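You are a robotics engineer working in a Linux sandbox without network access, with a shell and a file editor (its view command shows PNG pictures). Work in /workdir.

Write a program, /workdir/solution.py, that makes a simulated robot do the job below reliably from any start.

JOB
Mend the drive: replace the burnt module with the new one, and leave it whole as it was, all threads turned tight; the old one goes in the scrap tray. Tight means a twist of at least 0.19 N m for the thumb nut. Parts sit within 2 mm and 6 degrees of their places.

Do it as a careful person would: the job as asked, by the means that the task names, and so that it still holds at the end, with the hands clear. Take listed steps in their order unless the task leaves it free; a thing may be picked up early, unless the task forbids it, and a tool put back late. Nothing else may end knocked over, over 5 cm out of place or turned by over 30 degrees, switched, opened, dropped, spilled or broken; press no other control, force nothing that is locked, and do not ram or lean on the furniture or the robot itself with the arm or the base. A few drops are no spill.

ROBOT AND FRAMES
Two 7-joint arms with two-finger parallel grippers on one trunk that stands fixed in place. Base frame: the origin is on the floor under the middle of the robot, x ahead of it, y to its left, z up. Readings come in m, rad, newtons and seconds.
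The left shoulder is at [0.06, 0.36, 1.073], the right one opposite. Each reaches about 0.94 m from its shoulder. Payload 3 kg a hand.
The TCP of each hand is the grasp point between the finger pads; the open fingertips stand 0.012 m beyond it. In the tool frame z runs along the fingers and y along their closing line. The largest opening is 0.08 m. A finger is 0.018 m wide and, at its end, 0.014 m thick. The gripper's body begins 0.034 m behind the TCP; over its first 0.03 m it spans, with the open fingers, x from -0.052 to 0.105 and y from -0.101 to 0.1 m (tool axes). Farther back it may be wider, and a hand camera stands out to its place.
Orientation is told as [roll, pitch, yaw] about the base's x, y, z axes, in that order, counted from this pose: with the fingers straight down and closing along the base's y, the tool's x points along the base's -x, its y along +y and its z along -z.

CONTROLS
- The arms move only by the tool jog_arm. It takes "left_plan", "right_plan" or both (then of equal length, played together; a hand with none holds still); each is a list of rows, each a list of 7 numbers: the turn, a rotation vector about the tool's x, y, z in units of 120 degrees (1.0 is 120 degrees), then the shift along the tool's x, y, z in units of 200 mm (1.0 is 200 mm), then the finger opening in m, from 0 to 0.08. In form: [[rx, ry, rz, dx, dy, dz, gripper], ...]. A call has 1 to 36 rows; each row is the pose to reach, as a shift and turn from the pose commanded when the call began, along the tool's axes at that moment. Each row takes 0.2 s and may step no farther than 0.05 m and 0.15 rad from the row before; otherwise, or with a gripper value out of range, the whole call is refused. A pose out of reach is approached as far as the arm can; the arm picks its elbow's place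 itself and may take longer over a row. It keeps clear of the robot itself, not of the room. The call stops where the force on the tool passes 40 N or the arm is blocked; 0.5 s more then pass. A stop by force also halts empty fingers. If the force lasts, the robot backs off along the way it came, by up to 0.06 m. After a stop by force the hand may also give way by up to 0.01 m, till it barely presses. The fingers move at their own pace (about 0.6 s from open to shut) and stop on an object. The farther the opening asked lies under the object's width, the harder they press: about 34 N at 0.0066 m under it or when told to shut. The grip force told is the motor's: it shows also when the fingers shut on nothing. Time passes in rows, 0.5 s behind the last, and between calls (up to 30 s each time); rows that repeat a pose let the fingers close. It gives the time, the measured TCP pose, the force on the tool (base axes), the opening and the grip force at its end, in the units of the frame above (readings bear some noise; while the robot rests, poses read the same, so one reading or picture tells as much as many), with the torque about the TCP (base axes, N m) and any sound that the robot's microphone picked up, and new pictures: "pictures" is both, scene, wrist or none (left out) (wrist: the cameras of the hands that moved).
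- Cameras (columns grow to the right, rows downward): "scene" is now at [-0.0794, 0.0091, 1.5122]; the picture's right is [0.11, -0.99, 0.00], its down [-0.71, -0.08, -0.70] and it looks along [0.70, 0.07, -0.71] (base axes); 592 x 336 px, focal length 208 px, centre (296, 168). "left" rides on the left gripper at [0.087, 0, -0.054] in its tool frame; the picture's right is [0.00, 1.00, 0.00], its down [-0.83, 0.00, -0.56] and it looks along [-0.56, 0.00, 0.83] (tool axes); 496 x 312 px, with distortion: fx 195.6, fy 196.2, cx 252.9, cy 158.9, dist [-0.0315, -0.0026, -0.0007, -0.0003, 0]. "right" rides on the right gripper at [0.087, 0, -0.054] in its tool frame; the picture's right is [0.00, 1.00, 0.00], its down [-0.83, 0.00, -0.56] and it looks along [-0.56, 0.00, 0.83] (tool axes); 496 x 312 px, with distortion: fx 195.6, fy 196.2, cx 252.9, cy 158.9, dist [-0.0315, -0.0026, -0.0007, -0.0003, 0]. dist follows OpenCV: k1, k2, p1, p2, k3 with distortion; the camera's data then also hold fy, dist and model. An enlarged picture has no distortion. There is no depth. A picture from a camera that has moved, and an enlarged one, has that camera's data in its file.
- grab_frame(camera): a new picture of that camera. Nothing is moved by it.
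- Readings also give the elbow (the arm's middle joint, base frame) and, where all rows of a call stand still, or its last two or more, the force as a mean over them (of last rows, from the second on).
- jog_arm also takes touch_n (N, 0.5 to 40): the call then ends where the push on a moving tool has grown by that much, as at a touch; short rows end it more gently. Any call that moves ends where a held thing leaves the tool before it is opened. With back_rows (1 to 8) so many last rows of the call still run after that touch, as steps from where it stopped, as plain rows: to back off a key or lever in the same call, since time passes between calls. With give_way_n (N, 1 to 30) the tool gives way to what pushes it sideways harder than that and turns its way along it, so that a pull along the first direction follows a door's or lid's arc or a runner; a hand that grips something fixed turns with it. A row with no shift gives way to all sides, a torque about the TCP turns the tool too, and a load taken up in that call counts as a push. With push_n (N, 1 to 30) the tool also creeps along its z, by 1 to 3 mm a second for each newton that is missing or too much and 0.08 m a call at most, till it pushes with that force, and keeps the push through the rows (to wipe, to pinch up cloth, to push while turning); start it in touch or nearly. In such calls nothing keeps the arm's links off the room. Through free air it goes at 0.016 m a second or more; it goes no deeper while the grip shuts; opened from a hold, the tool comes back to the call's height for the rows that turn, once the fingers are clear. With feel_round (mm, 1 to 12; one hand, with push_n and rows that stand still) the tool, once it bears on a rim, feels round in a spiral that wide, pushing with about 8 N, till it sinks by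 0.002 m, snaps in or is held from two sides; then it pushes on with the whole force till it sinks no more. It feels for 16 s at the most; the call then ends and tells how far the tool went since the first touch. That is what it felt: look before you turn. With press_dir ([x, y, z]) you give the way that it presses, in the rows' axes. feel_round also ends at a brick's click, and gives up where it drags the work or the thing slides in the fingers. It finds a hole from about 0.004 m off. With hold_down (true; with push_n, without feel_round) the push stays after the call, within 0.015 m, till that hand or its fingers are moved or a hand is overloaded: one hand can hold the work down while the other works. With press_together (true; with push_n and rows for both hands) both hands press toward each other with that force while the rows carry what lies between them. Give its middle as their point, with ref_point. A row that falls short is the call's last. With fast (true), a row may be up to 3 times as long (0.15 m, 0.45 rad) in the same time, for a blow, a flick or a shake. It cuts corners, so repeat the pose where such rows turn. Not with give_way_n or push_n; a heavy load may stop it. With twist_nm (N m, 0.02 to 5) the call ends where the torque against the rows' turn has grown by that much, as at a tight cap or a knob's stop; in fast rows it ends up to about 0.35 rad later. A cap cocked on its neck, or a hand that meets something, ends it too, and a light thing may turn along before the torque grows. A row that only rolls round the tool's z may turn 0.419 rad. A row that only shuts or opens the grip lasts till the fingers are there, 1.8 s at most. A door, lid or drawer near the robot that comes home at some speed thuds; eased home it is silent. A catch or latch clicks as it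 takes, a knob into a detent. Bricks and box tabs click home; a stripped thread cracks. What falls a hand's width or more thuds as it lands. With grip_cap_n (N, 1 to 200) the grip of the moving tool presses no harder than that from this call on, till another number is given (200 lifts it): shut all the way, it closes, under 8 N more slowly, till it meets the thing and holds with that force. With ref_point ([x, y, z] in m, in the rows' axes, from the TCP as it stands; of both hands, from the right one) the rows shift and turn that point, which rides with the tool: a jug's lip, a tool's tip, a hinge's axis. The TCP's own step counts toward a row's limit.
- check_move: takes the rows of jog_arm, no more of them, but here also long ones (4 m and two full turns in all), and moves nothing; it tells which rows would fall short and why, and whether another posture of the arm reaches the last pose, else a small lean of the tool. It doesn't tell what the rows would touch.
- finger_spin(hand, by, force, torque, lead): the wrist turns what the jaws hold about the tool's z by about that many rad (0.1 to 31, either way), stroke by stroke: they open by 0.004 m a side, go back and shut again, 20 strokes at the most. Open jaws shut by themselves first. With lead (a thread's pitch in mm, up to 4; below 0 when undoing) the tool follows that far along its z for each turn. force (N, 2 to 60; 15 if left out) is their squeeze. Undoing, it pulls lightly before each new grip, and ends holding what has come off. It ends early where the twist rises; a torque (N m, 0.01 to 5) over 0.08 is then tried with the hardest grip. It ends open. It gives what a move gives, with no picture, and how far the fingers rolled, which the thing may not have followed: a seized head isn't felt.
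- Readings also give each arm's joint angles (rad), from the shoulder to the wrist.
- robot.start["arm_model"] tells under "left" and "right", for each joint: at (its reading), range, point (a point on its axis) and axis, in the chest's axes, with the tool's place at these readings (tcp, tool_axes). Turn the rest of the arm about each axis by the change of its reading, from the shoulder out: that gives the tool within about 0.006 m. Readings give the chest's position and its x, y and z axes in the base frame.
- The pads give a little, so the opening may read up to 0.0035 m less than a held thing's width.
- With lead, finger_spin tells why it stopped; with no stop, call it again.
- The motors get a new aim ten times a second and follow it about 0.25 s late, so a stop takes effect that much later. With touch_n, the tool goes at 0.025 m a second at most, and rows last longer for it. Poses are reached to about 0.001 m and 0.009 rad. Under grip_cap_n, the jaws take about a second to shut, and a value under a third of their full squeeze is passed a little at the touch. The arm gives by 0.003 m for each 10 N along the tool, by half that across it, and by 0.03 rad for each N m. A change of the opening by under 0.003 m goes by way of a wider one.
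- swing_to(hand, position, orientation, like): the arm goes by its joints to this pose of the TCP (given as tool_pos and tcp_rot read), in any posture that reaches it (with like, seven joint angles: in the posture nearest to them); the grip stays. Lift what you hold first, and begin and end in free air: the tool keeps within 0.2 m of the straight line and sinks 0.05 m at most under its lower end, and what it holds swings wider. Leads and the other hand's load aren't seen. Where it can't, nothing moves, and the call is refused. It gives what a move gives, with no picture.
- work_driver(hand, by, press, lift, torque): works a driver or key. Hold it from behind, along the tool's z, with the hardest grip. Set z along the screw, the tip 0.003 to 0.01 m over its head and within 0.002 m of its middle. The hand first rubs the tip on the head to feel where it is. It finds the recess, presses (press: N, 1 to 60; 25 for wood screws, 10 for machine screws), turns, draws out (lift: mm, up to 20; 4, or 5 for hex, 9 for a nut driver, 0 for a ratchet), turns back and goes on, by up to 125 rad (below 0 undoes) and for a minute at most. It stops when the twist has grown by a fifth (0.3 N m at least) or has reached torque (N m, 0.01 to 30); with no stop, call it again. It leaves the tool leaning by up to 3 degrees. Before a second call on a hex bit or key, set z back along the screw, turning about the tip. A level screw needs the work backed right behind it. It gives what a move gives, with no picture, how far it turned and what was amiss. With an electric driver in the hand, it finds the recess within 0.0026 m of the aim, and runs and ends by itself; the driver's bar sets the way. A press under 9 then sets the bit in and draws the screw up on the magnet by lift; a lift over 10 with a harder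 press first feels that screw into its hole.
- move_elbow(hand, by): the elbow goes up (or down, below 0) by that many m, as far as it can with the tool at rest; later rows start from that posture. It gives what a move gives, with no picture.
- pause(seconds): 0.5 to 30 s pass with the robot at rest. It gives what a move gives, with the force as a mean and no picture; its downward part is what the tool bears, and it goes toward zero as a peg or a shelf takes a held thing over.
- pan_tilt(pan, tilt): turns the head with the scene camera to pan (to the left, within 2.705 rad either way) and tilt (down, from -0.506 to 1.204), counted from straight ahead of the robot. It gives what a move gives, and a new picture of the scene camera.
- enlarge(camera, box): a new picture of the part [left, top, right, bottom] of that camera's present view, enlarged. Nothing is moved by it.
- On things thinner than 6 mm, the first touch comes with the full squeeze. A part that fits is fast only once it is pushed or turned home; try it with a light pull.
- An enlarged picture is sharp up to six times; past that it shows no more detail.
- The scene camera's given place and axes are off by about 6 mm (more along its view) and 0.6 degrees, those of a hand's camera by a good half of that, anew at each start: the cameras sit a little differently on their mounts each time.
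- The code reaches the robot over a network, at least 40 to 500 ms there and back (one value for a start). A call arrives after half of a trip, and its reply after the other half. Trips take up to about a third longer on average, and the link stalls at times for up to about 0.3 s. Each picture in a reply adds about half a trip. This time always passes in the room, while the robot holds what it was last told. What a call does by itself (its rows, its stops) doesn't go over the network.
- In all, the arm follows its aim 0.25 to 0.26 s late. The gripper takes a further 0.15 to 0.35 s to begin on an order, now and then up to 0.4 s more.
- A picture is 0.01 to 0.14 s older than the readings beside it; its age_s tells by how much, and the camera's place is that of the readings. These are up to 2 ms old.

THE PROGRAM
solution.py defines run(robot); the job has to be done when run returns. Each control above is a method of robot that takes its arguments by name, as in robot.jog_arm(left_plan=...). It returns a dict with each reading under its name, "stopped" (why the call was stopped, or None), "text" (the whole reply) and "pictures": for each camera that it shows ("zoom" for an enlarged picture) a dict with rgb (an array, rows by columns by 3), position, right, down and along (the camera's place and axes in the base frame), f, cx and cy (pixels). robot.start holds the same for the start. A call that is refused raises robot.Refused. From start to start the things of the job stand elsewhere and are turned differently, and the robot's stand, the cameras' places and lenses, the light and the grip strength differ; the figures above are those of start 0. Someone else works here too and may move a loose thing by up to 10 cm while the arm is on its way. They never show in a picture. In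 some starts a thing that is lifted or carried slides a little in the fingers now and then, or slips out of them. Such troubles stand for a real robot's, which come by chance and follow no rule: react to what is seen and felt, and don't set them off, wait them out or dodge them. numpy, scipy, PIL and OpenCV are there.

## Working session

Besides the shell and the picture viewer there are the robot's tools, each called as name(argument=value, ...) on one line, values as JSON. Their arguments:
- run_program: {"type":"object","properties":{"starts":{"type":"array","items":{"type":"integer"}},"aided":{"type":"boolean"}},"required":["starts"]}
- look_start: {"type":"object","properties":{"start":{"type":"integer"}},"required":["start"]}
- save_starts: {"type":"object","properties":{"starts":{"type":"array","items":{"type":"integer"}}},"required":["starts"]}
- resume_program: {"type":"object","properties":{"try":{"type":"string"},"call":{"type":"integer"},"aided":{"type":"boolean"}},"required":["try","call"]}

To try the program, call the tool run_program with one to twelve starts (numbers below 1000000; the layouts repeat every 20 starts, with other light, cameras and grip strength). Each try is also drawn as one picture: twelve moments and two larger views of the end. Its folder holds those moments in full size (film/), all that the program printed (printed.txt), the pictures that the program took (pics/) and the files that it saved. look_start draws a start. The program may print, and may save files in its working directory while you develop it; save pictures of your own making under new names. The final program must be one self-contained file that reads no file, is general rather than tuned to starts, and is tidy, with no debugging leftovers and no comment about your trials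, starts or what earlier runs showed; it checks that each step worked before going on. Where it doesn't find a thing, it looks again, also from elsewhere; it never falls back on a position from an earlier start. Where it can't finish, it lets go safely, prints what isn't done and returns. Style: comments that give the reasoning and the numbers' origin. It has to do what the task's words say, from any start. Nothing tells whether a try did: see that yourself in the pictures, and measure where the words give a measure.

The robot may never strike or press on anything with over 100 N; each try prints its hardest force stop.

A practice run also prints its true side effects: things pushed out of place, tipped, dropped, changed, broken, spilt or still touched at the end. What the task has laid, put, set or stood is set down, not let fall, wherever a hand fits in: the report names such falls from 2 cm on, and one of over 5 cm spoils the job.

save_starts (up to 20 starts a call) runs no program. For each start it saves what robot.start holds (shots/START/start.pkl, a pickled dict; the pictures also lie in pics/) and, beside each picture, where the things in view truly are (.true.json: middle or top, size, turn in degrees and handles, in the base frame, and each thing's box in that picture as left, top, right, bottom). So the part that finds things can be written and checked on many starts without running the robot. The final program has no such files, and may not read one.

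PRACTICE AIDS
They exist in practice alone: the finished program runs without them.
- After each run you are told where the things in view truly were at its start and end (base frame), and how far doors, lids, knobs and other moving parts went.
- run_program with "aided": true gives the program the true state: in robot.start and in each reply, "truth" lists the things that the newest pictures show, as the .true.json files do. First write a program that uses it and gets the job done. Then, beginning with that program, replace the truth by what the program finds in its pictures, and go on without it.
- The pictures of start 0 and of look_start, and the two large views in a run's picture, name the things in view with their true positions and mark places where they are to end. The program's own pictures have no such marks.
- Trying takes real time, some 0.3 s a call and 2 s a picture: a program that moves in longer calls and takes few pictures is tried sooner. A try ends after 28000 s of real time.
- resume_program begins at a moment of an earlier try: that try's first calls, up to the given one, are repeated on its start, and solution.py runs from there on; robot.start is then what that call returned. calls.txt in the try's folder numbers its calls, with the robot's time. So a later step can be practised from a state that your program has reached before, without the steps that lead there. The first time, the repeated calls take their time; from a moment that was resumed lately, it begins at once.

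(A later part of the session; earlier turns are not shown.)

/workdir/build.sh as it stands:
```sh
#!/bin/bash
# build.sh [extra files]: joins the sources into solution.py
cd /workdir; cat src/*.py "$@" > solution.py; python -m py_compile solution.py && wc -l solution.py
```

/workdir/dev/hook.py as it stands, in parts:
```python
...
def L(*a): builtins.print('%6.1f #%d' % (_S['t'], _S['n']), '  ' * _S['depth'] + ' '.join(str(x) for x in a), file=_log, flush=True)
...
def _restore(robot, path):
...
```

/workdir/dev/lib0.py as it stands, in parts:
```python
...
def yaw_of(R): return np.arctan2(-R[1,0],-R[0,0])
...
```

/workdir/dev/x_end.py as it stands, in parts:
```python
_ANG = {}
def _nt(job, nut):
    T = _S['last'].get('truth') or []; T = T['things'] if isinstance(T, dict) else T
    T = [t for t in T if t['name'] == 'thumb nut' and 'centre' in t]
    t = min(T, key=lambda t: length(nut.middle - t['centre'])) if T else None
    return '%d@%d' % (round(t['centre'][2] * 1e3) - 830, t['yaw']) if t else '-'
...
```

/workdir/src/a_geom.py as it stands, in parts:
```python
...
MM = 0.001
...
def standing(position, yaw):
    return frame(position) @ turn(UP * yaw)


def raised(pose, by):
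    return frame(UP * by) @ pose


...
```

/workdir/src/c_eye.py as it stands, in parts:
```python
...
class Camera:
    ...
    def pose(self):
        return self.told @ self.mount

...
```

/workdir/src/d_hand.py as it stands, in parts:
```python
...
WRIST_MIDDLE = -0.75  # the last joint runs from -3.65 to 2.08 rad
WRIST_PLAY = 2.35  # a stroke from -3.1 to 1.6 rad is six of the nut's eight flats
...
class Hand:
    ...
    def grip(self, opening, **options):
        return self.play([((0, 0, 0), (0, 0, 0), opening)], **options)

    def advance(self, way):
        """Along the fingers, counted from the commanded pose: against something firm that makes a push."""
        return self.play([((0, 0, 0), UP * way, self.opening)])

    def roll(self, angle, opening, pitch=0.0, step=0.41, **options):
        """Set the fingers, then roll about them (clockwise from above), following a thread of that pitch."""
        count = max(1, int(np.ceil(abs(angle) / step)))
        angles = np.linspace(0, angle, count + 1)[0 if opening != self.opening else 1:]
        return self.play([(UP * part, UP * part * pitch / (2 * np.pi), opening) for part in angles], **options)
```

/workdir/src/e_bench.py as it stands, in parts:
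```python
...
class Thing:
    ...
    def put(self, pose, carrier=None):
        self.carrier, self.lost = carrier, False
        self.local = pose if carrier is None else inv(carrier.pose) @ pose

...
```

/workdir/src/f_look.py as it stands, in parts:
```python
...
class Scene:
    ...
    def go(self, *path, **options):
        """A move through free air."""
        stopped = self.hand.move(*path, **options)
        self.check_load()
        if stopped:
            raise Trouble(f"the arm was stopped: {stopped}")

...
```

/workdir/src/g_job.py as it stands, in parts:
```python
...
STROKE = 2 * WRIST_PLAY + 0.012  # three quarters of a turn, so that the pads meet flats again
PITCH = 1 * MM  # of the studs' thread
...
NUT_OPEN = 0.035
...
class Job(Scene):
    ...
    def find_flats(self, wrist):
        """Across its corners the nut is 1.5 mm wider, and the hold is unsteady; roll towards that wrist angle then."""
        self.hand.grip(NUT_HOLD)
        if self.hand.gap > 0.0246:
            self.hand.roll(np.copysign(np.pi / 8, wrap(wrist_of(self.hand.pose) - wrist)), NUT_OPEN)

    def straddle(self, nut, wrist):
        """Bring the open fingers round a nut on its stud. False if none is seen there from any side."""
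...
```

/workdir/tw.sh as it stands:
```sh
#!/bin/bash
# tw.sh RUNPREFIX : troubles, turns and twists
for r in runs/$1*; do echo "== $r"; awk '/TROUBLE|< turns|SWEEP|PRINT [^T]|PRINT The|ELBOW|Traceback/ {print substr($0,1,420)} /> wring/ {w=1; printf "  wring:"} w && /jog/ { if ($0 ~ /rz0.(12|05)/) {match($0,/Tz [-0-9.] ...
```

```bash
cd /workdir; ./tw.sh 038 | cut -c1-330
```

```text
== runs/038_start23
 340.6 #164 ELBOW [1.159, 0.49, -0.347, 2.328, -0.426, 0.319, 1.794]
 478.1 #266 < turns 0.751
 545.8 #298 < turns 5.96
 578.5 #319 < turns 0.75
 651.5 #352 < turns 5.961
 wring: 0.03 0.02 0.04 0.03 0.08 0.13 0.24 0.24 0.34 0.35 0.35 0.31 0.47 0.33 0.48 0.58 gap 23.5
 wring: 0.12 0.12 0.2 0.24 0.23 0.25 0.29 0.27 0.28 0.28 0.33 0.43 0.38 0.49 gap 23.5
 715.2 #407 PRINT The drive is mended, both nuts are tight and the burnt module lies in the scrap tray.
 745.9 #433 SWEEP undo second nut -0.006:-0.11/7/23.6/0@89 -0.013:-0.33/6/23.6/0@89 -0.019:-0.58/8/23.7/0@90 -0.025:-0.41/7/24.0/0@90 -0.032:-0.37/8/24.5/0@91 -0.038:-0.39/7/24.5/0@91 -0.045:-0.30/6/24.4/0@92 -0.051:-0.35/7/24.7/0@92 -0.057:-0.33/5/24.8/0@92 -0.064:-0.24/7/25.0/0@92 -0.070:-0.22/6/25.0/0@93 -0.076:-0.31/4/25.1/0
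 749.2 #436 SWEEP yaws undo [([0.789, 0.167, 0.83], 94.0, 0), ([0.745, 0.111, 0.83], 103.0, 0)] drive [([0.767, 0.139, 0.787], -128.0)]
== runs/038_start25
 490.1 #265 < turns 0.751
 560.0 #300 < turns 5.96
 593.5 #323 < turns 0.751
 668.3 #359 < turns 5.96
 wring: 0.05 0.08 0.05 0.11 0.08 0.16 0.17 0.27 0.36 0.34 0.44 0.37 0.4 0.38 0.46 gap 23.6
 wring: 0.2 0.12 0.13 0.17 0.2 0.21 0.31 0.38 0.39 0.28 0.54 0.38 gap 23.4
 729.2 #412 PRINT The drive is mended, both nuts are tight and the burnt module lies in the scrap tray.
 758.2 #437 SWEEP undo first nut -0.006:-0.11/9/23.5/0@-39 -0.013:-0.28/9/23.5/0@-39 -0.019:-0.36/9/23.5/0@-37 -0.025:-0.40/10/23.5/0@-35 -0.032:-0.31/8/23.5/0@-33 -0.038:-0.28/11/23.5/0@-30 -0.045:-0.36/11/23.5/0@-28 -0.051:-0.23/10/23.5/0@-26 -0.057:-0.19/10/23.5/0@-24 -0.064:-0.25/8/23.5/0@-21 -0.070:-0.27/9/23.5/0@-19 -0.076
 761.0 #440 SWEEP yaws undo [([0.74, 0.174, 0.83], 132.0, 0), ([0.738, 0.102, 0.83], -14.0, 0)] drive [([0.739, 0.138, 0.787], -91.0)]
== runs/038_start26
 555.3 #294 < turns 0.75
 633.6 #329 < turns 5.962
 670.0 #351 < turns 0.751
 745.1 #385 < turns 5.961
 wring: 0.02 0.07 0.05 0.0 0.1 0.14 0.26 0.21 0.31 0.37 0.33 0.39 0.36 0.5 gap 23.6
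 wring: 0.12 0.14 0.21 0.27 0.19 0.24 0.24 0.38 0.38 0.29 0.47 0.4 gap 23.7
 812.4 #436 PRINT The drive is mended, both nuts are tight and the burnt module lies in the scrap tray.
 844.9 #462 SWEEP undo second nut -0.006:-0.23/9/23.7/0@-8 -0.013:-0.33/9/23.7/0@-8 -0.019:-0.40/9/23.7/0@-7 -0.025:-0.49/9/23.7/0@-4 -0.032:-0.34/7/23.7/0@-3 -0.038:-0.29/8/23.6/0@0 -0.045:-0.24/7/23.4/0@2 -0.051:-0.36/7/23.5/0@4 -0.057:-0.37/5/23.5/0@7 -0.064:-0.38/5/23.5/0@9 -0.070:-0.34/7/23.5/0@11 -0.076:-0.21/9/23.5/0@14 -
 848.3 #465 SWEEP yaws undo [([0.699, 0.07, 0.83], 17.0, 0), ([0.632, 0.045, 0.83], 5.0, 0)] drive [([0.666, 0.058, 0.787], -159.0)]
== runs/038_start28
 492.9 #282 < turns 0.751
 564.5 #318 < turns 5.961
 594.6 #338 < turns 0.749
 666.5 #374 < turns 5.96
 wring: 0.01 0.04 0.08 0.1 0.11 0.18 0.18 0.24 0.28 0.34 0.43 0.27 0.47 0.41 gap 23.4
 wring: 0.1 0.19 0.13 0.16 0.2 0.32 0.27 0.31 0.36 0.39 0.46 gap 23.4
 722.0 #422 PRINT The drive is mended, both nuts are tight and the burnt module lies in the scrap tray.
 751.5 #449 SWEEP undo first nut -0.006:-0.23/6/23.2/0@-129 -0.013:-0.31/6/23.2/0@-127 -0.019:-0.25/8/23.2/0@-125 -0.025:-0.33/8/23.2/0@-123 -0.032:-0.30/7/23.2/0@-121 -0.038:-0.19/6/23.2/0@-119 -0.045:-0.24/9/23.2/0@-116 -0.051:-0.25/3/23.2/0@-114 -0.057:-0.14/4/23.2/0@-112 -0.064:-0.13/7/23.2/0@-109 -0.070:-0.18/8/23.2/0@-107 
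 754.3 #452 SWEEP yaws undo [([0.79, 0.094, 0.83], 86.0, 0), ([0.752, 0.033, 0.83], -102.0, 0)] drive [([0.771, 0.063, 0.787], -122.0)]
== runs/038_start30
 556.9 #284 < turns 0.75
 631.9 #316 < turns 5.962
 665.2 #333 < turns 0.749
 743.4 #366 < turns 5.96
 wring: 0.06 0.07 0.06 0.11 0.14 0.18 0.22 0.24 0.22 0.27 0.38 0.41 0.4 0.38 0.4 0.49 gap 23.4
 wring: 0.15 0.16 0.21 0.18 0.25 0.27 0.24 0.27 0.36 0.34 0.35 0.45 0.48 gap 23.3
 816.0 #419 PRINT The drive is mended, both nuts are tight and the burnt module lies in the scrap tray.
 853.5 #447 SWEEP undo second nut -0.006:-0.18/8/23.3/0@82 -0.013:-0.33/6/23.3/0@82 -0.019:-0.43/7/23.3/0@83 -0.025:-0.60/7/23.6/0@85 -0.032:-0.39/7/23.7/0@87 -0.038:-0.26/7/23.7/0@90 -0.045:-0.46/7/23.7/0@92 -0.051:-0.45/6/23.7/0@94 -0.057:-0.36/7/23.7/0@97 -0.064:-0.29/7/23.7/0@99 -0.070:-0.34/7/23.7/0@102 -0.076:-0.28/8/23.7/
 857.1 #450 SWEEP yaws undo [([0.724, 0.096, 0.83], 107.0, 0), ([0.674, 0.044, 0.83], 94.0, 0)] drive [([0.699, 0.07, 0.787], -134.0)]
== runs/038_start31
 628.4 #275 < turns 0.75
 707.8 #306 < turns 5.961
 755.4 #332 < turns 0.751
 837.6 #364 < turns 5.962
 wring: 0.01 0.0 0.07 0.09 0.12 0.16 0.15 0.21 0.39 0.42 0.46 gap 23.3
 wring: 0.1 0.13 0.11 0.21 0.21 0.27 0.23 0.33 0.26 0.33 0.32 0.32 0.41 0.61 gap 23.3
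 912.9 #412 PRINT The drive is mended, both nuts are tight and the burnt module lies in the scrap tray.
 950.3 #436 SWEEP undo first nut -0.006:-0.18/9/23.5/0@128 -0.013:-0.37/11/23.5/0@129 -0.019:-0.46/7/23.5/0@130 -0.025:-0.35/10/23.5/0@132 -0.032:-0.41/8/23.5/0@135 -0.038:-0.41/9/23.5/0@137 -0.045:-0.34/9/23.5/0@140 -0.051:-0.29/10/23.5/0@142 -0.057:-0.19/10/23.5/0@144 -0.064:-0.28/6/23.5/0@146 -0.070:-0.23/8/23.5/0@149 -0.076:
 953.9 #439 SWEEP yaws undo [([0.629, 0.08, 0.83], 39.0, 0), ([0.56, 0.058, 0.83], 154.0, 0)] drive [([0.595, 0.069, 0.787], -163.0)]
== runs/038_start35
 323.1 #143 !! TROUBLE the burnt module slipped out of the fingers
 362.2 #155 ELBOW [0.449, 0.428, 0.073, 2.29, -0.063, 0.431, -2.869]
 461.7 #203 ELBOW [0.548, 0.545, 0.091, 2.18, 0.641, 0.103, -0.956]
 482.8 #218 !! TROUBLE the heat sink slipped out of the fingers
 755.2 #341 < turns 0.752
 829.5 #376 < turns 5.961
 864.8 #399 < turns 0.751
 936.4 #435 < turns 5.96
 wring: 0.04 0.06 0.12 0.12 0.12 0.1 0.23 0.25 0.15 0.28 0.39 0.37 0.41 0.46 gap 23.3
 wring: 0.09 0.15 0.16 0.12 0.26 0.23 0.24 0.32 0.26 0.44 0.44 gap 23.6
 997.4 #485 PRINT The drive is mended, both nuts are tight and the burnt module lies in the scrap tray.
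1028.6 #511 SWEEP undo first nut -0.006:-0.23/10/23.5/0@179 -0.013:-0.24/11/23.5/0@-179 -0.019:-0.31/12/23.5/0@-176 -0.025:-0.25/11/23.5/0@-174 -0.032:-0.34/9/23.5/0@-172 -0.038:-0.10/13/23.5/0@-170 -0.045:-0.21/9/23.5/0@-167 -0.051:-0.14/13/23.5/0@-165 -0.057:-0.16/8/23.5/0@-163 -0.064:-0.15/9/23.5/0@-161 -0.070:-0.07/13/23.5/0
1031.5 #514 SWEEP yaws undo [([0.61, 0.026, 0.83], 75.0, 0), ([0.551, -0.016, 0.83], -153.0, 0)] drive [([0.58, 0.005, 0.787], -144.0)]
== runs/038_start39
 412.9 #166 !! TROUBLE the burnt module can't be laid in the tray from this grip
 517.7 #229 !! TROUBLE the heat sink slipped out of the fingers
 716.0 #277 !! TROUBLE the arm was stopped: the pose is out of reach
 720.0 #280 !! TROUBLE the arm was stopped: the pose is out of reach
 868.0 #346 ELBOW [0.333, 0.733, 0.354, 1.791, -0.377, 0.689, -2.676]
 955.6 #394 < turns 0.75
1035.5 #429 < turns 5.962
1072.7 #450 < turns 0.75
1151.7 #485 < turns 5.96
 wring: 0.03 0.08 0.05 0.09 0.16 0.12 0.28 0.24 0.31 0.33 0.27 0.34 0.47 0.47 gap 23.5
 wring: 0.1 0.19 0.19 0.19 0.34 0.28 0.24 0.34 0.27 0.28 0.33 0.52 gap 23.5
1224.9 #535 PRINT The drive is mended, both nuts are tight and the burnt module lies in the scrap tray.
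1261.2 #561 SWEEP undo first nut -0.006:-0.33/6/23.3/0@-82 -0.013:-0.36/7/23.3/0@-80 -0.019:-0.22/10/23.3/0@-78 -0.025:-0.22/10/23.3/0@-76 -0.032:-0.33/5/23.3/0@-74 -0.038:-0.18/10/23.3/0@-72 -0.045:-0.20/8/23.3/0@-70 -0.051:-0.22/6/23.3/0@-67 -0.057:-0.12/8/23.3/0@-65 -0.064:-0.20/6/23.3/0@-63 -0.070:-0.20/9/23.3/0@-60 -0.076:-
1264.6 #564 SWEEP yaws undo [([0.788, 0.083, 0.83], 44.0, 0), ([0.72, 0.059, 0.83], -55.0, 0)] drive [([0.754, 0.071, 0.787], -160.0)]
```

```bash
cd /workdir; ls dev; ls runs | tr '\n' ' '; for r in runs/03[2-5]*; do echo "== $r"; grep SWEEP $r/log.txt | grep -v "yaws\|SWEEP all" | sed -E 's/ +/ /g; s#/[-0-9]+/[0-9.]+/[-0-9@=]+##g' | cut -c1-420; done | head -90
```

```text
dims.json
dims2.json
e1.py
e10.py
e11.py
e12.py
e13.py
e14.py
e15.py
e16.py
e17.py
e18.py
e19.py
e2.py
e20.py
e3.py
e4.py
e5.py
e6.py
e7.py
e8.py
e9.py
hook.py
inject.py
lastyaw.py
lib0.py
mounts.pkl
ortho.py
t1.py
t10.py
t2.py
t20.py
t21.py
t22.py
t23.py
t24.py
t25.py
t3.py
t4.py
t5.py
t6.py
t7.py
t8.py
t9.py
vt.py
x_elbow.py
x_end.py
x_feel.py
x_tw.py
x_tw2.py
x_tw3.py
x_tw4.py
x_tw5.py
x_tw6.py
x_tw7.py
002_start1 003_start1 004_start1 005_start1 006_start0 006_start14 006_start15 006_start17 006_start19 006_start2 006_start3 006_start4 006_start5 006_start6 006_start8 006_start9 007_start0 007_start17 007_start19 007_start3 008_start3 009_start3 010_start3 011_start3 012_start21 012_start22 012_start24 012_start25 012_start26 012_start27 012_start28 012_start29 012_start30 012_start31 012_start32 012_start33 013_start3 014_start3 015_start3 016_start3 017_start3 018_start3 019_start3 020_start3 021_start3 022_start3 023_start1 023_start2 023_start3 023_start7 024_start10 024_start12 024_start2 024_start3 025_start0 025_start3 025_start5 025_start6 026_start19 026_start3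 026_start5 026_start6 027_start0 027_start19 027_start5 027_start8 028_start13 028_start2 028_start5 028_start7 029_start13 029_start2 029_start5 029_start7 030_start1 030_start2 030_start4 030_start9 031_start1 032_start1 032_start2 032_start4 032_start9 033_start1 033_start2 033_start4 033_start9 034_start1 034_start2 034_start4 034_start7 035_start1 035_start2 035_start4 035_start7 036_start0 036_start11 036_start15 036_start9 037_start11 038_start23 038_start25 038_start26 038_start28 038_start30 038_start31 038_start35 038_start39 == runs/032_start1
 35.6 #13 SWEEP variant 0
 90.3 #101 SWEEP orig undo first nut -0.040:-0.18 -0.080:0.02 -0.119:0.02 -0.159:0.02 -0.199:0.01 -0.239:0.05 -0.279:-0.01 -0.318:-0.01 -0.358:0.00 -0.398:0.07 -0.438:0.02 -0.477:0.02 -0.517:0.01 -0.557:-0.03 -0.597:-0.05 -0.637:0.03 -0.676:-0.01 -0.716:0.00 -0.756:-0.06 | -0.796:0.00 -0.836:0.05 -0.875:-0.02 -0.915:0.05 -0.955:0.01 -0.995:0.00 -1.035:-0.04 -1.074:0.01 -1.114:0.02 -1.154:-0.02 -1.194:0.10 -1.233:0.01
 262.1 #193 SWEEP down first nut 5.7 ['6@142', '5@-128', '4@-38', '3@52', '3@142', '2@-127', '1@-38']
 293.4 #223 SWEEP 1 A to stop first nut 5.724:-0.04 5.748:0.01 5.772:0.02 5.796:0.04 5.820:0.06 5.844:0.00 5.868:-0.04 5.891:0.02 5.915:0.02 5.939:0.01 5.963:0.22 5.973:0.16 5.982:0.25 5.992:0.27 6.001:0.24 6.011:0.33 6.020:0.68
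 330.9 #261 SWEEP 4 A undo first nut 6.004:-0.18 5.989:-0.23 5.973:-0.19 5.957:-0.15 5.941:-0.07 5.925:-0.01 5.909:-0.02 5.893:-0.06 5.877:-0.04 5.861:0.01 5.845:0.00 5.829:0.01 5.813:-0.01 5.798:-0.01 5.782:-0.04 5.766:-0.02 5.750:-0.04 5.734:0.02 5.718:-0.01 5.702:0.01
== runs/032_start2
 41.7 #13 SWEEP variant 1
 350.6 #144 SWEEP down second nut 5.8 ['6@53', '5@143', '4@-127', '3@-36', '3@53', '2@144', '1@-127']
 461.6 #196 SWEEP down first nut 5.7 ['6@91', '5@-179', '4@-89', '3@1', '3@91', '2@-179', '1@-89']
 498.4 #227 SWEEP 1 A to stop first nut 5.724:0.01 5.748:-0.02 5.771:0.03 5.795:0.01 5.819:-0.02 5.843:-0.05 5.867:-0.03 5.891:0.01 5.915:0.02 5.939:0.00 5.962:0.12 5.986:0.22 5.996:0.26 6.005:0.30 6.015:0.35 6.025:0.67
 527.3 #252 SWEEP 2 B to stop second nut 5.824:-0.03 5.848:0.01 5.872:-0.01 5.896:0.02 5.920:0.02 5.944:0.10 5.967:0.20 5.977:0.20 5.986:0.28 5.996:0.27 6.006:0.61
 548.2 #269 SWEEP 3 A again first nut 6.040:0.52 6.047:0.56
 596.9 #308 SWEEP 4 A undo first nut 6.031:-0.27 6.015:-0.23 5.999:-0.11 5.983:-0.05 5.967:-0.05 5.951:-0.02 5.935:0.00 5.919:-0.01 5.904:-0.02 5.888:-0.01 5.872:0.01 5.856:0.01 5.840:-0.04 5.824:0.00 5.808:-0.01 5.792:-0.03 5.776:-0.02 5.760:0.02 5.744:-0.02 5.728:-0.04
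== runs/032_start4
 41.6 #13 SWEEP variant 2
 407.7 #177 SWEEP down second nut 5.8 ['6@147', '5@-123', '4@-32', '3@58', '3@148', '2@-122', '1@-32']
 525.2 #234 SWEEP down first nut 5.7 ['6@-39', '5@51', '4@142', '3@-129', '3@-39', '2@51', '1@141']
 566.5 #268 SWEEP 1 A to stop first nut 5.724:0.02 5.748:-0.01 5.772:0.01 5.796:0.01 5.820:-0.01 5.844:0.04 5.868:0.01 5.891:0.01 5.915:-0.02 5.939:0.08 5.963:0.17 5.973:0.21 5.982:0.23 5.992:0.27 6.001:0.28 6.011:0.26 6.020:0.48 6.030:0.54 6.039:0.58
 598.8 #295 SWEEP 2 B to stop second nut 5.824:0.01 5.848:-0.01 5.872:0.02 5.896:-0.02 5.919:-0.02 5.943:0.06 5.967:0.16 5.977:0.22 5.986:0.25 5.996:0.23 6.005:0.34 6.015:0.60
 620.2 #311 SWEEP 3 A again first nut 6.055:0.49 6.062:0.43 6.068:0.43
 668.0 #348 SWEEP 4 A undo first nut 6.052:-0.25 6.036:-0.23 6.020:-0.14 6.004:-0.10 5.989:-0.03 5.973:0.01 5.957:0.01 5.941:-0.01 5.925:-0.01 5.909:-0.02 5.893:0.02 5.877:0.03 5.861:-0.04 5.845:-0.01 5.829:-0.02 5.813:0.06 5.798:-0.02 5.782:-0.04 5.766:0.03 5.750:0.01
== runs/032_start9
 42.3 #13 SWEEP variant 3
 510.4 #283 SWEEP down second nut 5.8 ['6@-136', '5@-46', '4@44', '3@134', '3@-136', '2@-46', '1@44']
 630.9 #353 SWEEP down first nut 5.7 ['6@-51', '5@39', '4@130', '3@-141', '3@-50', '2@39', '1@129']
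 666.7 #387 SWEEP 1 A to stop first nut 5.724:0.00 5.748:-0.01 5.772:-0.01 5.796:-0.05 5.820:0.02 5.844:0.02 5.868:-0.01 5.891:0.04 5.915:0.01 5.939:0.09 5.963:0.15 5.973:0.14 5.997:0.28 6.006:0.35 6.016:0.55 6.025:0.44 6.035:0.45
 695.7 #415 SWEEP 2 B to stop second nut 5.824:0.02 5.848:0.00 5.872:0.03 5.896:0.02 5.920:-0.01 5.944:0.07 5.967:0.13 5.991:0.25 6.001:0.25 6.010:0.46 6.020:0.46 6.029:0.46 6.039:0.45
 719.1 #435 SWEEP 3 A again first nut 6.051:-0.05 6.067:0.22 6.073:0.51 6.079:0.59
 759.1 #472 SWEEP 4 A undo first nut 6.063:-0.16 6.047:-0.25 6.032:-0.15 6.016:-0.10 6.000:-0.04 5.984:-0.02 5.968:-0.04 5.952:-0.01 5.936:-0.06 5.920:-0.01 5.904:0.00 5.888:0.02 5.872:-0.06 5.856:-0.01 5.841:-0.05 5.825:-0.03 5.809:-0.01 5.793:0.04 5.777:0.00 5.761:-0.06
== runs/033_start1
 35.2 #13 SWEEP variant 0
 370.6 #163 SWEEP down first nut 5.801 ['6@7', '5@97', '4@-173', '3@-83', '3@6', '2@96', '1@-174']
 399.0 #189 SWEEP 1 A to stop first nut 5.824:0.03 5.848:0.02 5.872:0.01 5.896:0.03 5.920:0.01 5.944:0.04 5.968:0.20 5.977:0.19 5.987:0.21 5.996:0.23 6.006:0.27 6.015:0.55
 496.1 #243 SWEEP down second nut 5.3 ['6@11', '5@100', '4@-169', '3@-79', '3@11', '2@101', '1@-169']
 536.6 #289 SWEEP 2 B to stop second nut 5.324:0.00 5.347:0.00 5.371:0.01 5.395:0.02 5.419:-0.05 5.443:0.01 5.467:-0.03 5.491:-0.03 5.515:-0.03 5.538:0.01 5.562:0.04 5.586:0.01 5.610:0.02 5.634:-0.02 5.658:0.00 5.682:-0.03 5.706:0.03 5.729:-0.02 5.753:0.00 5.777:0.06 5.801:-0.06 5.825:-0.04 5.849:0.03 5.873:-0.03 5.897:-0.01 5.920:0.02 5.944:0.11 5.968:0.21 5.978:0.22 5.987:0.28 5.997:0.27 6.006:0.55
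== runs/033_start2
 40.5 #13 SWEEP variant 1
 587.6 #302 SWEEP down second nut 5.801 ['6@-37', '5@53', '4@143', '3@-127', '3@-37', '2@53', '1@143']
 711.3 #361 SWEEP down first nut 5.801 ['6@92', '5@-178', '4@-88', '3@2', '3@92', '2@-178', '1@-89']
 753.3 #397 SWEEP 1 A to stop first nut 5.825:-0.01 5.849:-0.01 5.873:0.00 5.896:0.06 5.920:-0.02 5.944:0.00 5.968:0.00 5.992:0.03 6.016:0.05 6.040:0.05 6.064:0.08 6.087:0.17 6.097:0.13 6.121:0.21 6.130:0.24 6.140:0.31 6.149:0.33 6.159:0.39 6.169:0.42 6.178:0.46 6.188:0.47 6.197:0.46 6.207:0.60
 801.8 #441 SWEEP 2 B to stop second nut 5.825:0.18 5.834:0.13 5.858:0.22 5.868:0.15 5.877:0.19 5.887:0.19 5.896:0.18 5.906:0.21 5.915:0.19 5.925:0.16 5.935:0.16 5.944:0.19 5.954:0.22 5.963:0.26 5.973:0.21 5.982:0.26 5.992:0.20 6.001:0.28 6.011:0.35 6.021:0.16 6.030:0.35 6.040:0.27 6.049:0.30 6.059:0.25 6.068:0.39 6.078:0.36 6.087:0.45 6.097:0.48 6.106:0.39 6.116:0.61
== runs/033_start4
 38.3 #13 SWEEP variant 2
 610.7 #304 SWEEP down second nut 5.801 ['6@147', '5@-123', '4@-33', '3@57', '3@147', '2@-123', '1@-34']
 724.4 #362 SWEEP down first nut 5.801 ['6@-37', '5@52', '4@142', '3@-128', '3@-37', '2@53', '1@142']
 756.6 #386 SWEEP 1 A to stop first nut 5.825:0.02 5.849:0.01 5.873:-0.03 5.896:0.02 5.920:0.00 5.944:0.11 5.968:0.13 5.992:0.27 6.001:0.24 6.011:0.46 6.021:0.67
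 786.6 #411 SWEEP 2 B to stop second nut 5.825:0.00 5.849:0.04 5.873:0.02 5.896:-0.03 5.920:-0.01 5.944:0.11 5.968:0.20 5.978:0.24 5.987:0.24 5.997:0.29 6.006:0.39 6.016:0.63
== runs/033_start9
 43.4 #13 SWEEP variant 3
== runs/034_start1
 40.1 #13 SWEEP variant 0
 358.1 #163 SWEEP down first nut 5.8 ['6@-128', '5@-38', '4@52', '3@142', '3@-128', '2@-38', '1@52']
 386.9 #190 SWEEP 1 A no guard first nut 5.824:0.03 5.848:-0.01 5.872:0.01 5.896:0.00 5.919:0.01 5.943:0.07 5.967:0.16 5.977:0.20 5.986:0.27 5.996:0.26 6.005:0.33 6.015:0.68
== runs/034_start2
 44.8 #13 SWEEP variant 1
 612.4 #313 SWEEP down first nut 5.8 ['6@92', '5@-178', '4@-88', '3@2', '3@92', '2@-178', '1@-88']
 648.5 #343 SWEEP 1 A to stop first nut 5.824:-0.01 5.848:0.00 5.872:0.00 5.896:-0.01 5.920:0.00 5.944:0.00 5.968:-0.02 5.991:0.02 6.015:0.02 6.039:-0.03 6.063:0.02 6.087:0.00 6.111:-0.03 6.135:-0.01 6.159:0.00
 682.3 #355 SWEEP spin time_s: 682.3 / left_tool_pos: [0.6419, 0.1596, 0.8374] / left_tcp_rot: [0.002, -0.002, -1.749] / left_ft_force: [0.6, 0.0, 0.0] / left_mean force: [0.01, 0.39, -0.03] / left_torque: [-0.01, 0.0, 0.0] / left_finger_gap: 0.0377 / left_gripper_force: 0.1 / left_joint angles: [0.028, 0.56, 0.311, 1.962, -0.265, 0.658, -1.244] / left_elbow: [0.2959, 0.3272, 1.2975] / right_tool_pos: [0.3492, -0.400
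== runs/034_start4
 45.5 #13 SWEEP variant 2
 421.3 #200 SWEEP press new module 786.7/4 786.6/6 786.7/9 786.6/12 786.5/14 786.4/18 786.4/21 786.9/5 786.8/6 786.6/11 786.5/12 786.4/16 786.9/3 786.8/7
 547.4 #288 SWEEP press finger guard 834.7/2 834.6/6 834.4/11 834.4/12 834.3/14 834.3/18 834.3/21 834.2/23 834.1/26 834.0/32 834.0/34
 658.4 #347 SWEEP down first nut 5.801 ['6@-83', '5@7', '4@97', '3@-174', '3@-84', '2@7', '1@97']
 696.0 #377 SWEEP 1 A to stop first nut 5.825:0.01 5.849:0.02 5.873:-0.03 5.897:-0.02 5.920:-0.03 5.944:-0.01 5.968:-0.03 5.992:-0.02 6.016:0.01 6.040:-0.03 6.064:0.04 6.088:-0.05 6.111:-0.02 6.135:-0.04 6.159:-0.01
 735.8 #387 SWEEP spin time_s: 735.8 / left_tool_pos: [0.6394, 0.2162, 0.8381] / left_tcp_rot: [0.002, 0.011, -0.281] / left_ft_force: [0.5, 0.6, 0.5] / left_mean force: [0.0, -0.27, 0.22] / left_torque: [-0.03, 0.0, -0.04] / left_finger_gap: 0.0371 / left_gripper_force: 0.1 / left_joint angles: [-0.229, 0.555, 0.478, 2.019, -0.405, 0.672, 0.232] / left_elbow: [0.2898, 0.3749, 1.3032] / right_tool_pos: [0.3506, -0.40
== runs/034_start7
 42.3 #13 SWEEP variant 3
 551.3 #317 SWEEP down first nut 5.801 ['6@48', '5@138', '4@-132', '3@-42', '3@48', '2@138', '1@-132']
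 578.7 #343 SWEEP 1 A to stop first nut 5.825:0.05 5.849:0.02 5.873:0.01 5.896:0.02 5.920:0.06 5.944:0.06 5.968:0.15 5.978:0.22 5.987:0.27 5.997:0.26 6.006:0.27 6.016:0.58
 602.2 #357 SWEEP spin time_s: 602.2 / left_tool_pos: [0.6107, 0.1873, 0.839] / left_tcp_rot: [0.0, -0.003, 2.873] / left_ft_force: [0.7, 0.3, 0.0] / left_mean force: [0.03, 0.2, 0.1] / left_torque: [-0.03, -0.04, 0.01] / left_finger_gap: 0.0384 / left_gripper_force: 0.1 / left_joint angles: [-0.473, 0.625, 0.78, 2.079, -0.679, 0.716, -2.658] / left_elbow: [0.2919, 0.4122, 1.2951] / right_tool_pos: [0.3491, -0.4025, 
== runs/035_start1
 40.6 #13 SWEEP variant 0
 458.9 #227 SWEEP down first nut 5.801 ['6@-128', '5@-38', '4@52', '3@142', '3@-128', '2@-38', '1@52']
 486.8 #252 SWEEP 1 A to stop first nut 5.825:0.02 5.848:0.04 5.872:0.02 5.896:-0.01 5.920:-0.03 5.944:0.08 5.968:0.15 5.977:0.21 5.987:0.21 5.997:0.27 6.006:0.30 6.016:0.30 6.025:0.68
 508.3 #264 SWEEP spin 
== runs/035_start2
 42.8 #13 SWEEP variant 1
 492.0 #231 SWEEP down first nut 5.801 ['6@-43', '5@46', '4@136', '3@-134', '3@-44', '2@46', '1@136']
 523.5 #256 SWEEP 1 A to stop first nut 5.825:0.00 5.849:0.00 5.873:-0.04 5.897:0.00 5.921:-0.03 5.944:0.04 5.968:0.18 5.978:0.17 5.987:0.30 5.997:0.25 6.007:0.30 6.016:0.64
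 545.2 #267 SWEEP spin 
== runs/035_start4
 43.1 #13 SWEEP variant 2
 469.6 #201 SWEEP down first nut 5.802 ['6@-83', '5@7', '4@96', '3@-174', '3@-84', '2@6', '1@96']
 500.9 #225 SWEEP 1 A to stop first nut 5.826:0.00 5.850:-0.03 5.873:0.02 5.897:0.00 5.921:0.01 5.945:0.07 5.969:0.21 5.979:0.26 5.988:0.25 5.998:0.27 6.007:0.48 6.017:0.67
 526.1 #237 SWEEP spin 
== runs/035_start7
 40.0 #13 SWEEP variant 3
 607.3 #366 SWEEP down first nut 5.801 ['6@-87', '5@3', '4@93', '3@-177', '3@-87', '2@3', '1@93']
 634.6 #392 SWEEP 1 A to stop first nut 5.825:-0.04 5.849:-0.03 5.873:0.05 5.896:0.01 5.920:-0.04 5.944:0.08 5.968:0.19 5.978:0.21 5.987:0.29 5.997:0.27 6.006:0.25 6.016:0.65
```

```bash
cd /workdir; for n in 033 034 035; do echo "=== $n"; awk '/^def _run/ {p=1} p' runs/${n}_start1/solution.py | tail -42 | grep -v "^def _yaws" | cut -c1-240; done | head -130; for r in runs/034_start2 runs/034_start4 runs/034_start7; do echo "== $r"; grep "SWEEP spin" $r/log.txt | sed -E 's/left_joint angles.*head pan[^/]*//' | cut -c1-900;  grep "SWEEP yaws\|SWEEP all" $r/log.txt | cut -c1-600; done
```

```text
=== 033
def _run(robot):
    job = Job(robot); a, b = job.nuts; job.attempt(job.get_bearings); _yaws(job, 'start')
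    variant = _VAR[min(_VAR, key=lambda k: length(np.array(k) - job.drive.pose[:2, 3]))]; L('SWEEP variant', variant)
    if variant == 0:
        pic = robot.pan_tilt(pan=-0.05, tilt=0.62)['pictures']['scene']; cam = Camera(pic, frame()); c = cam.project(np.array([[0.798, -0.049, 0.873]]))[0]
        for dx, dy, w in ((0, 0, 80), (-20, -12, 49), (20, -12, 49), (-20, 14, 49), (20, 14, 49)):
            robot.enlarge(camera='scene', box=[int(c[0] + dx - w), int(c[1] + dy - w * .567), int(c[0] + dx + w), int(c[1] + dy + w * .567)])
    job.attempt(job.unscrew, a); job.attempt(job.unscrew, b)
    if variant > 0:
        for p in job.layers[::-1]: job.attempt(job.set_aside, p)
        if variant == 2:
            job.burnt.is_scrap = False; job.attempt(job.set_aside, job.burnt); job.new, job.burnt = job.burnt, job.new
        else: job.attempt(job.scrap, job.burnt)
        job.attempt(job.fit, job.new)
        if variant == 3: _press(job, job.new)
        for p in job.layers: job.attempt(job.fit, p)
        _pickle.dump(_state(job), open('state_stack_%d.pkl' % _S['n'], 'wb'))
        _down(job, b, 5.8)
    _down(job, a, 5.8)
    _pickle.dump(_state(job), open('state_low_%d.pkl' % _S['n'], 'wb'))
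    _turn(job, a, 0.15, 4, '1 A to stop', 0.5)
    if variant == 0: _down(job, b, 5.3)
    _turn(job, b, 0.15, 6, '2 B to stop', 0.5)
    job.withdraw()
_VAR = {(0.649, 0.241): 0, (0.66, 0.194): 1, (0.663, 0.245): 2, (0.703, 0.079): 3}
=== 034
def _run(robot):
    job = Job(robot); a, b = job.nuts; job.attempt(job.get_bearings); _yaws(job, 'start')
    variant = _VAR[min(_VAR, key=lambda k: length(np.array(k) - job.drive.pose[:2, 3]))]; L('SWEEP variant', variant)
    job.attempt(job.unscrew, a); job.attempt(job.unscrew, b)
    flip = turn(UP * np.pi)
    if variant == 0:
        job.attempt(job.set_aside, job.layers[-1])
        _down(job, a, 5.8); _turn(job, a, 0.15, 3, '1 A no guard', 0.5)
        if _ANG[a.name] > 6.15 * 2 * np.pi:
            a.seat = raised(a.seat, -5 * MM); job.straddle(a, WRIST_MIDDLE + WRIST_PLAY); log = []
            while _ANG[a.name] < 15.75 * 2 * np.pi:
                k = min(STROKE, 15.8 * 2 * np.pi - _ANG[a.name]); job.hand.grip(NUT_HOLD); y0 = yaw_of(job.hand.pose)
                st = job.hand.roll(k, NUT_HOLD, PITCH, twist_nm=0.15); k += wrap(y0 - yaw_of(job.hand.pose) - k); _ANG[a.name] += k
                a.put(standing(a.pose[:3, 3] - UP * k / 2 / np.pi * PITCH, yaw_of(job.hand.pose)), job.drive); log.append('%.2f %s' % (_ANG[a.name] / 2 / np.pi, _nt(job, a)))
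                job.hand.roll(-STROKE if not st else 0, NUT_OPEN)
                if st: break
            L('SWEEP deeper', log); a.seat = raised(a.seat, -5 * MM); job.go(raised(job.hand.pose, 0.03), step=0.01)
            _turn(job, a, 0.15, 3, '2 A on fan', 0.5)
        return job.withdraw()
    for p in job.layers[::-1]: job.attempt(job.set_aside, p)
    if variant == 3:
        job.burnt.is_scrap = False; job.attempt(job.set_aside, job.burnt); job.new, job.burnt = job.burnt, job.new
        for p in job.layers: p.seat = p.seat @ flip
    else: job.attempt(job.scrap, job.burnt)
    if variant in (1, 3): job.new.seat = job.new.seat @ flip
    job.attempt(job.fit, job.new)
    if variant == 2: _press(job, job.new)
    for p in job.layers: job.attempt(job.fit, p)
    if variant == 2: _press(job, job.layers[-1])
    _all(job, 'stack')
    _pickle.dump(_state(job), open('state_stack_%d.pkl' % _S['n'], 'wb'))
    _down(job, a, 5.8)
    _turn(job, a, 0.15, 2.2, '1 A to stop', 0.5)
    job.straddle(a, WRIST_MIDDLE + 1)
    r = job.robot.finger_spin(hand='left', by=3, force=15, torque=0.3, lead=1); job.hand.read(r); L('SWEEP spin', r['text'][:600].replace('\n', ' / '))
    job.hand.grip(NUT_OPEN); job.go(raised(job.hand.pose, 0.04), step=0.01, opening=0.06); _all(job, 'end')
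    job.withdraw()
_VAR = {(0.649, 0.241): 0, (0.66, 0.194): 1, (0.663, 0.245): 2, (0.64, 0.216): 3}
=== 035
def _run(robot):
    job = Job(robot); a, b = job.nuts; job.attempt(job.get_bearings); _yaws(job, 'start')
    variant = _VAR[min(_VAR, key=lambda k: length(np.array(k) - job.drive.pose[:2, 3]))]; L('SWEEP variant', variant)
    job.attempt(job.unscrew, a); job.attempt(job.unscrew, b)
    for p in job.layers[::-1]: job.attempt(job.set_aside, p)
    if variant == 2: job.burnt.is_scrap = False; job.attempt(job.set_aside, job.burnt)
    else: job.attempt(job.scrap, job.burnt)
    if variant in (0, 3): job.attempt(job.fit, job.new)
    if variant == 3:
        for p in job.layers[:2]: job.attempt(job.fit, p)
    _all(job, 'stack')
    _down(job, a, 5.8)
    _turn(job, a, 0.15, 2.2, '1 A to stop', 0.5)
    if _ANG[a.name] > 6.12 * 2 * np.pi: _deeper(job, a, 15 if variant == 3 else 22)
    job.straddle(a, WRIST_MIDDLE + 1)
    r = job.robot.finger_spin(hand='left', by=2, force=15, torque=0.3, lead=1); job.hand.read(r); L('SWEEP spin', r['text'][900:].replace('\n', ' / ')[:700])
    job.hand.grip(NUT_OPEN); job.go(raised(job.hand.pose, 0.04), step=0.01, opening=0.06); _all(job, 'end')
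    job.withdraw()
_VAR = {(0.649, 0.241): 0, (0.66, 0.194): 1, (0.663, 0.245): 2, (0.64, 0.216): 3}
== runs/034_start2
 682.3 #355 SWEEP spin time_s: 682.3 / left_tool_pos: [0.6419, 0.1596, 0.8374] / left_tcp_rot: [0.002, -0.002, -1.749] / left_ft_force: [0.6, 0.0, 0.0] / left_mean force: [0.01, 0.39, -0.03] / left_torque: [-0.01, 0.0, 0.0] / left_finger_gap: 0.0377 / left_gripper_force: 0.1 / left_joint angles: [0.028, 0.56, 0.311, 1.962, -0.265, 0.658, -1.244] / left_elbow: [0.2959, 0.3272, 1.2975] / right_tool_pos: [0.3492, -0.4003, 1.1487] / right_tcp_rot: [0.0, 0.0, 0.0] / right_ft_force: [-0.2, -0.6, 0.1] / right_mean force: [0.17, 0.06, 0.02] / right_torque: [0.02, 0.02, -0.04] / right_finger_gap: 0.08 / right_gripper_force: 0.1 / right_joint angles: [0.307, 
  44.8 #13 SWEEP yaws start [([0.677, 0.225, 0.83], -119.0, 0), ([0.643, 0.162, 0.83], -119.0, 0)] drive [([0.66, 0.194, 0.787], -119.0)]
 494.2 #255 SWEEP all stack [('motor dri', [0.66, 0.193, 0.787], -118.0, 0), ('new modul', [0.66, 0.193, 0.767], 62.0, 0), ('drive hea', [0.66, 0.193, 0.786], -118.0, 0), ('drive fan', [0.66, 0.193, 0.805], -118.0, 0), ('finger gu', [0.66, 0.193, 0.818], -118.0, 0), ('thumb nut', [0.75, 0.3, 0.747], 61.0, 0), ('thumb nut', [0.589, 0.079, 0.747], 107.0, 0), ('motor dri', [0.814, -0.012, 0.873], -136.0, 0), ('mini reel', [0.919, 0.356, 0.793], -135.0, 1), ('mini reel', [0.943, 0.38, 0.793], -135.0, 1), ('mini reel', [0.967, 0.404, 0.793], -135.0, 1), ('placer no', [0.868, 0.442, 0.769], -135.0, 
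 651.8 #346 SWEEP yaws 1 A to stop [([0.75, 0.3, 0.747], 61.0, 0), ([0.642, 0.161, 0.83], -53.0, 0)] drive [([0.659, 0.192, 0.787], -119.0)]
 685.4 #358 SWEEP all end [('motor dri', [0.659, 0.192, 0.787], -119.0, 0), ('new modul', [0.659, 0.192, 0.767], 61.0, 0), ('drive hea', [0.66, 0.192, 0.786], -119.0, 2), ('drive fan', [0.659, 0.192, 0.806], -118.0, 2), ('finger gu', [0.659, 0.191, 0.818], -118.0, 2), ('thumb nut', [0.75, 0.3, 0.747], 61.0, 0), ('thumb nut', [0.642, 0.161, 0.83], -167.0, 0), ('motor dri', [0.814, -0.012, 0.873], -136.0, 0), ('mini reel', [0.919, 0.356, 0.793], -135.0, 1), ('mini reel', [0.943, 0.38, 0.793], -135.0, 1), ('mini reel', [0.967, 0.404, 0.793], -135.0, 1), ('placer no', [0.868, 0.442, 0.769], -135.0
== runs/034_start4
 735.8 #387 SWEEP spin time_s: 735.8 / left_tool_pos: [0.6394, 0.2162, 0.8381] / left_tcp_rot: [0.002, 0.011, -0.281] / left_ft_force: [0.5, 0.6, 0.5] / left_mean force: [0.0, -0.27, 0.22] / left_torque: [-0.03, 0.0, -0.04] / left_finger_gap: 0.0371 / left_gripper_force: 0.1 / left_joint angles: [-0.229, 0.555, 0.478, 2.019, -0.405, 0.672, 0.232] / left_elbow: [0.2898, 0.3749, 1.3032] / right_tool_pos: [0.3506, -0.4001, 1.1516] / right_tcp_rot: [0.0, 0.0, 0.0] / right_ft_force: [-0.1, -0.8, 0.4] / right_mean force: [0.03, 0.21, 0.09] / right_torque: [-0.01, -0.01, 0.0] / right_finger_gap: 0.0802 / right_gripper_force: 0.0 / right_joint angles: [0.18
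  45.5 #13 SWEEP yaws start [([0.686, 0.273, 0.83], -129.0, 0), ([0.64, 0.217, 0.83], -129.0, 0)] drive [([0.663, 0.245, 0.787], -129.0)]
 551.5 #292 SWEEP all stack [('motor dri', [0.663, 0.245, 0.787], -129.0, 0), ('new modul', [0.663, 0.245, 0.767], -129.0, 0), ('drive hea', [0.663, 0.246, 0.786], -129.0, 0), ('drive fan', [0.663, 0.245, 0.805], -129.0, 0), ('finger gu', [0.663, 0.245, 0.818], -129.0, 0), ('thumb nut', [0.76, 0.34, 0.747], 51.0, 0), ('thumb nut', [0.58, 0.141, 0.747], 140.0, 0), ('mini reel', [0.919, 0.355, 0.793], -135.0, 1), ('mini reel', [0.943, 0.379, 0.793], -135.0, 1), ('mini reel', [0.967, 0.403, 0.793], -135.0, 1), ('placer no', [0.868, 0.442, 0.769], -135.0, 0), ('placer no', [0.904, 0.479, 0.769], -
 699.1 #380 SWEEP yaws 1 A to stop [([0.76, 0.34, 0.747], 51.0, 0), ([0.639, 0.216, 0.83], 130.0, 0)] drive [([0.662, 0.244, 0.787], -130.0)]
 739.1 #390 SWEEP all end [('motor dri', [0.662, 0.244, 0.787], -130.0, 0), ('new modul', [0.662, 0.244, 0.767], -130.0, 0), ('drive hea', [0.662, 0.244, 0.786], -130.0, 2), ('drive fan', [0.662, 0.243, 0.806], -130.0, 2), ('finger gu', [0.662, 0.243, 0.818], -130.0, 2), ('thumb nut', [0.76, 0.34, 0.747], 51.0, 0), ('thumb nut', [0.639, 0.216, 0.83], 26.0, 0), ('motor dri', [0.798, -0.049, 0.873], -135.0, 0), ('mini reel', [0.919, 0.355, 0.793], -135.0, 1), ('mini reel', [0.943, 0.379, 0.793], -135.0, 1), ('mini reel', [0.967, 0.403, 0.793], -135.0, 1), ('placer no', [0.868, 0.442, 0.769], -13
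== runs/034_start7
 602.2 #357 SWEEP spin time_s: 602.2 / left_tool_pos: [0.6107, 0.1873, 0.839] / left_tcp_rot: [0.0, -0.003, 2.873] / left_ft_force: [0.7, 0.3, 0.0] / left_mean force: [0.03, 0.2, 0.1] / left_torque: [-0.03, -0.04, 0.01] / left_finger_gap: 0.0384 / left_gripper_force: 0.1 / left_joint angles: [-0.473, 0.625, 0.78, 2.079, -0.679, 0.716, -2.658] / left_elbow: [0.2919, 0.4122, 1.2951] / right_tool_pos: [0.3491, -0.4025, 1.1498] / right_tcp_rot: [0.0, 0.0, 0.0] / right_ft_force: [-0.5, 0.8, -0.4] / right_mean force: [0.05, 0.09, 0.1] / right_torque: [-0.02, 0.03, 0.0] / right_finger_gap: 0.0799 / right_gripper_force: 0.1 / right_joint angles: [0.063, -0.
  42.3 #13 SWEEP yaws start [([0.665, 0.242, 0.83], -133.0, 0), ([0.616, 0.19, 0.83], -133.0, 0)] drive [([0.64, 0.216, 0.787], -133.0)]
 449.4 #254 SWEEP all stack [('motor dri', [0.638, 0.216, 0.787], -131.0, 0), ('new modul', [0.394, 0.021, 0.755], -50.0, 0), ('drive hea', [0.638, 0.216, 0.786], 50.0, 0), ('drive fan', [0.638, 0.216, 0.805], 50.0, 0), ('finger gu', [0.638, 0.216, 0.818], 49.0, 0), ('thumb nut', [0.739, 0.31, 0.747], 137.0, 0), ('thumb nut', [0.54, 0.118, 0.747], 136.0, 0), ('placer no', [0.868, 0.371, 0.769], -135.0, 0), ('placer no', [0.904, 0.408, 0.769], -135.0, 0), ('mini reel', [0.919, 0.285, 0.793], -135.0, 1), ('mini reel', [0.943, 0.309, 0.793], -135.0, 1), ('motor dri', [0.808, -0.059, 0.873], -134.
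 581.8 #346 SWEEP yaws 1 A to stop [([0.739, 0.31, 0.747], 137.0, 0), ([0.611, 0.187, 0.83], -43.0, 0)] drive [([0.635, 0.214, 0.787], -132.0)]
 605.0 #360 SWEEP all end [('motor dri', [0.635, 0.214, 0.787], -133.0, 0), ('new modul', [0.394, 0.021, 0.755], -50.0, 0), ('drive hea', [0.635, 0.214, 0.786], 47.0, 0), ('drive fan', [0.635, 0.214, 0.805], 47.0, 0), ('finger gu', [0.635, 0.214, 0.818], 47.0, 0), ('thumb nut', [0.739, 0.31, 0.747], 137.0, 0), ('thumb nut', [0.611, 0.187, 0.83], -44.0, 0), ('motor dri', [0.808, -0.059, 0.873], -134.0, 0), ('mini reel', [0.919, 0.285, 0.793], -135.0, 1), ('mini reel', [0.943, 0.309, 0.793], -135.0, 1), ('placer no', [0.868, 0.371, 0.769], -135.0, 0), ('placer no', [0.904, 0.408, 0.769], -135.0,
```

```bash
cd /workdir; ls runs/038_start25/state_*; cat > dev/x_t8.py <<'E'
def _sweep(job, nut, step, most, tag, stop=0.7, push=4.5, fine=None):
    P = push * MM
    job.straddle(nut, WRIST_MIDDLE + np.sign(step) * WRIST_PLAY); out = []; done = 0; end = False
    while not end:
        job.find_flats(WRIST_MIDDLE); job.hand.grip(0.0); job.hand.advance(P); gap = job.hand.gap; tw = 0
        while abs(job.hand.wrist - step - WRIST_MIDDLE) < WRIST_PLAY + 0.1 or (job.hand.wrist - WRIST_MIDDLE) * step > 0:
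            a = step if fine is None or abs(tw) < 0.07 else np.copysign(fine, step)
            job.hand.roll(a, 0.0, PITCH); r = _S['last']; done += abs(a); _ANG[nut.name] += a; tw = job.hand.twist
            T = r['truth']; T = T['things'] if isinstance(T, dict) else T
            g = [t['tilt'] for t in T if t['name'] == 'finger guard']
            out.append('%.3f:%.2f/%.1f/%s%s' % (_ANG[nut.name] / 2 / np.pi, tw, job.hand.gap * 1e3, _nt(job, nut).split('@')[-1], '/t%s' % g[0] if g and g[0] else ''))
            if done > most or (step > 0 and tw > stop) or job.hand.gap > gap + 0.0009: end = True; break
        job.hand.advance(-P); nut.put(standing(nut.pose[:3, 3], yaw_of(job.hand.pose)), job.drive)
        if not end: job.hand.roll(-np.sign(step) * STROKE, NUT_OPEN); out.append('|')
    L('SWEEP', tag, nut.name, ' '.join(out))
    job.hand.grip(NUT_OPEN); job.go(raised(job.hand.pose, 0.04), step=0.01, opening=0.06)
def _begin(robot, path):
    job = _restore(robot, path)
    for n in job.nuts: _ANG[n.name] = 5.96 * 2 * np.pi
    job.go(raised(job.hand.pose, 0.04), step=0.01)
    return job
E
cat > dev/x_a.py <<'E'
def _run(robot):
    job = _begin(robot, '/workdir/runs/038_start25/state_359.pkl'); a, b = job.nuts
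    _sweep(job, b, -0.4, 13, 'B off')
    _sweep(job, a, 0.15, 6, 'A alone', fine=0.04)
    _sweep(job, a, -0.05, 1.2, 'A back')
E
./build.sh dev/hook.py dev/x_end.py dev/x_t8.py dev/x_a.py
```

```text
runs/038_start25/state_110.pkl
runs/038_start25/state_12.pkl
runs/038_start25/state_127.pkl
runs/038_start25/state_147.pkl
runs/038_start25/state_173.pkl
runs/038_start25/state_193.pkl
runs/038_start25/state_219.pkl
runs/038_start25/state_245.pkl
runs/038_start25/state_300.pkl
runs/038_start25/state_359.pkl
runs/038_start25/state_47.pkl
runs/038_start25/state_83.pkl
runs/038_start25/state_97.pkl
2026 solution.py
```

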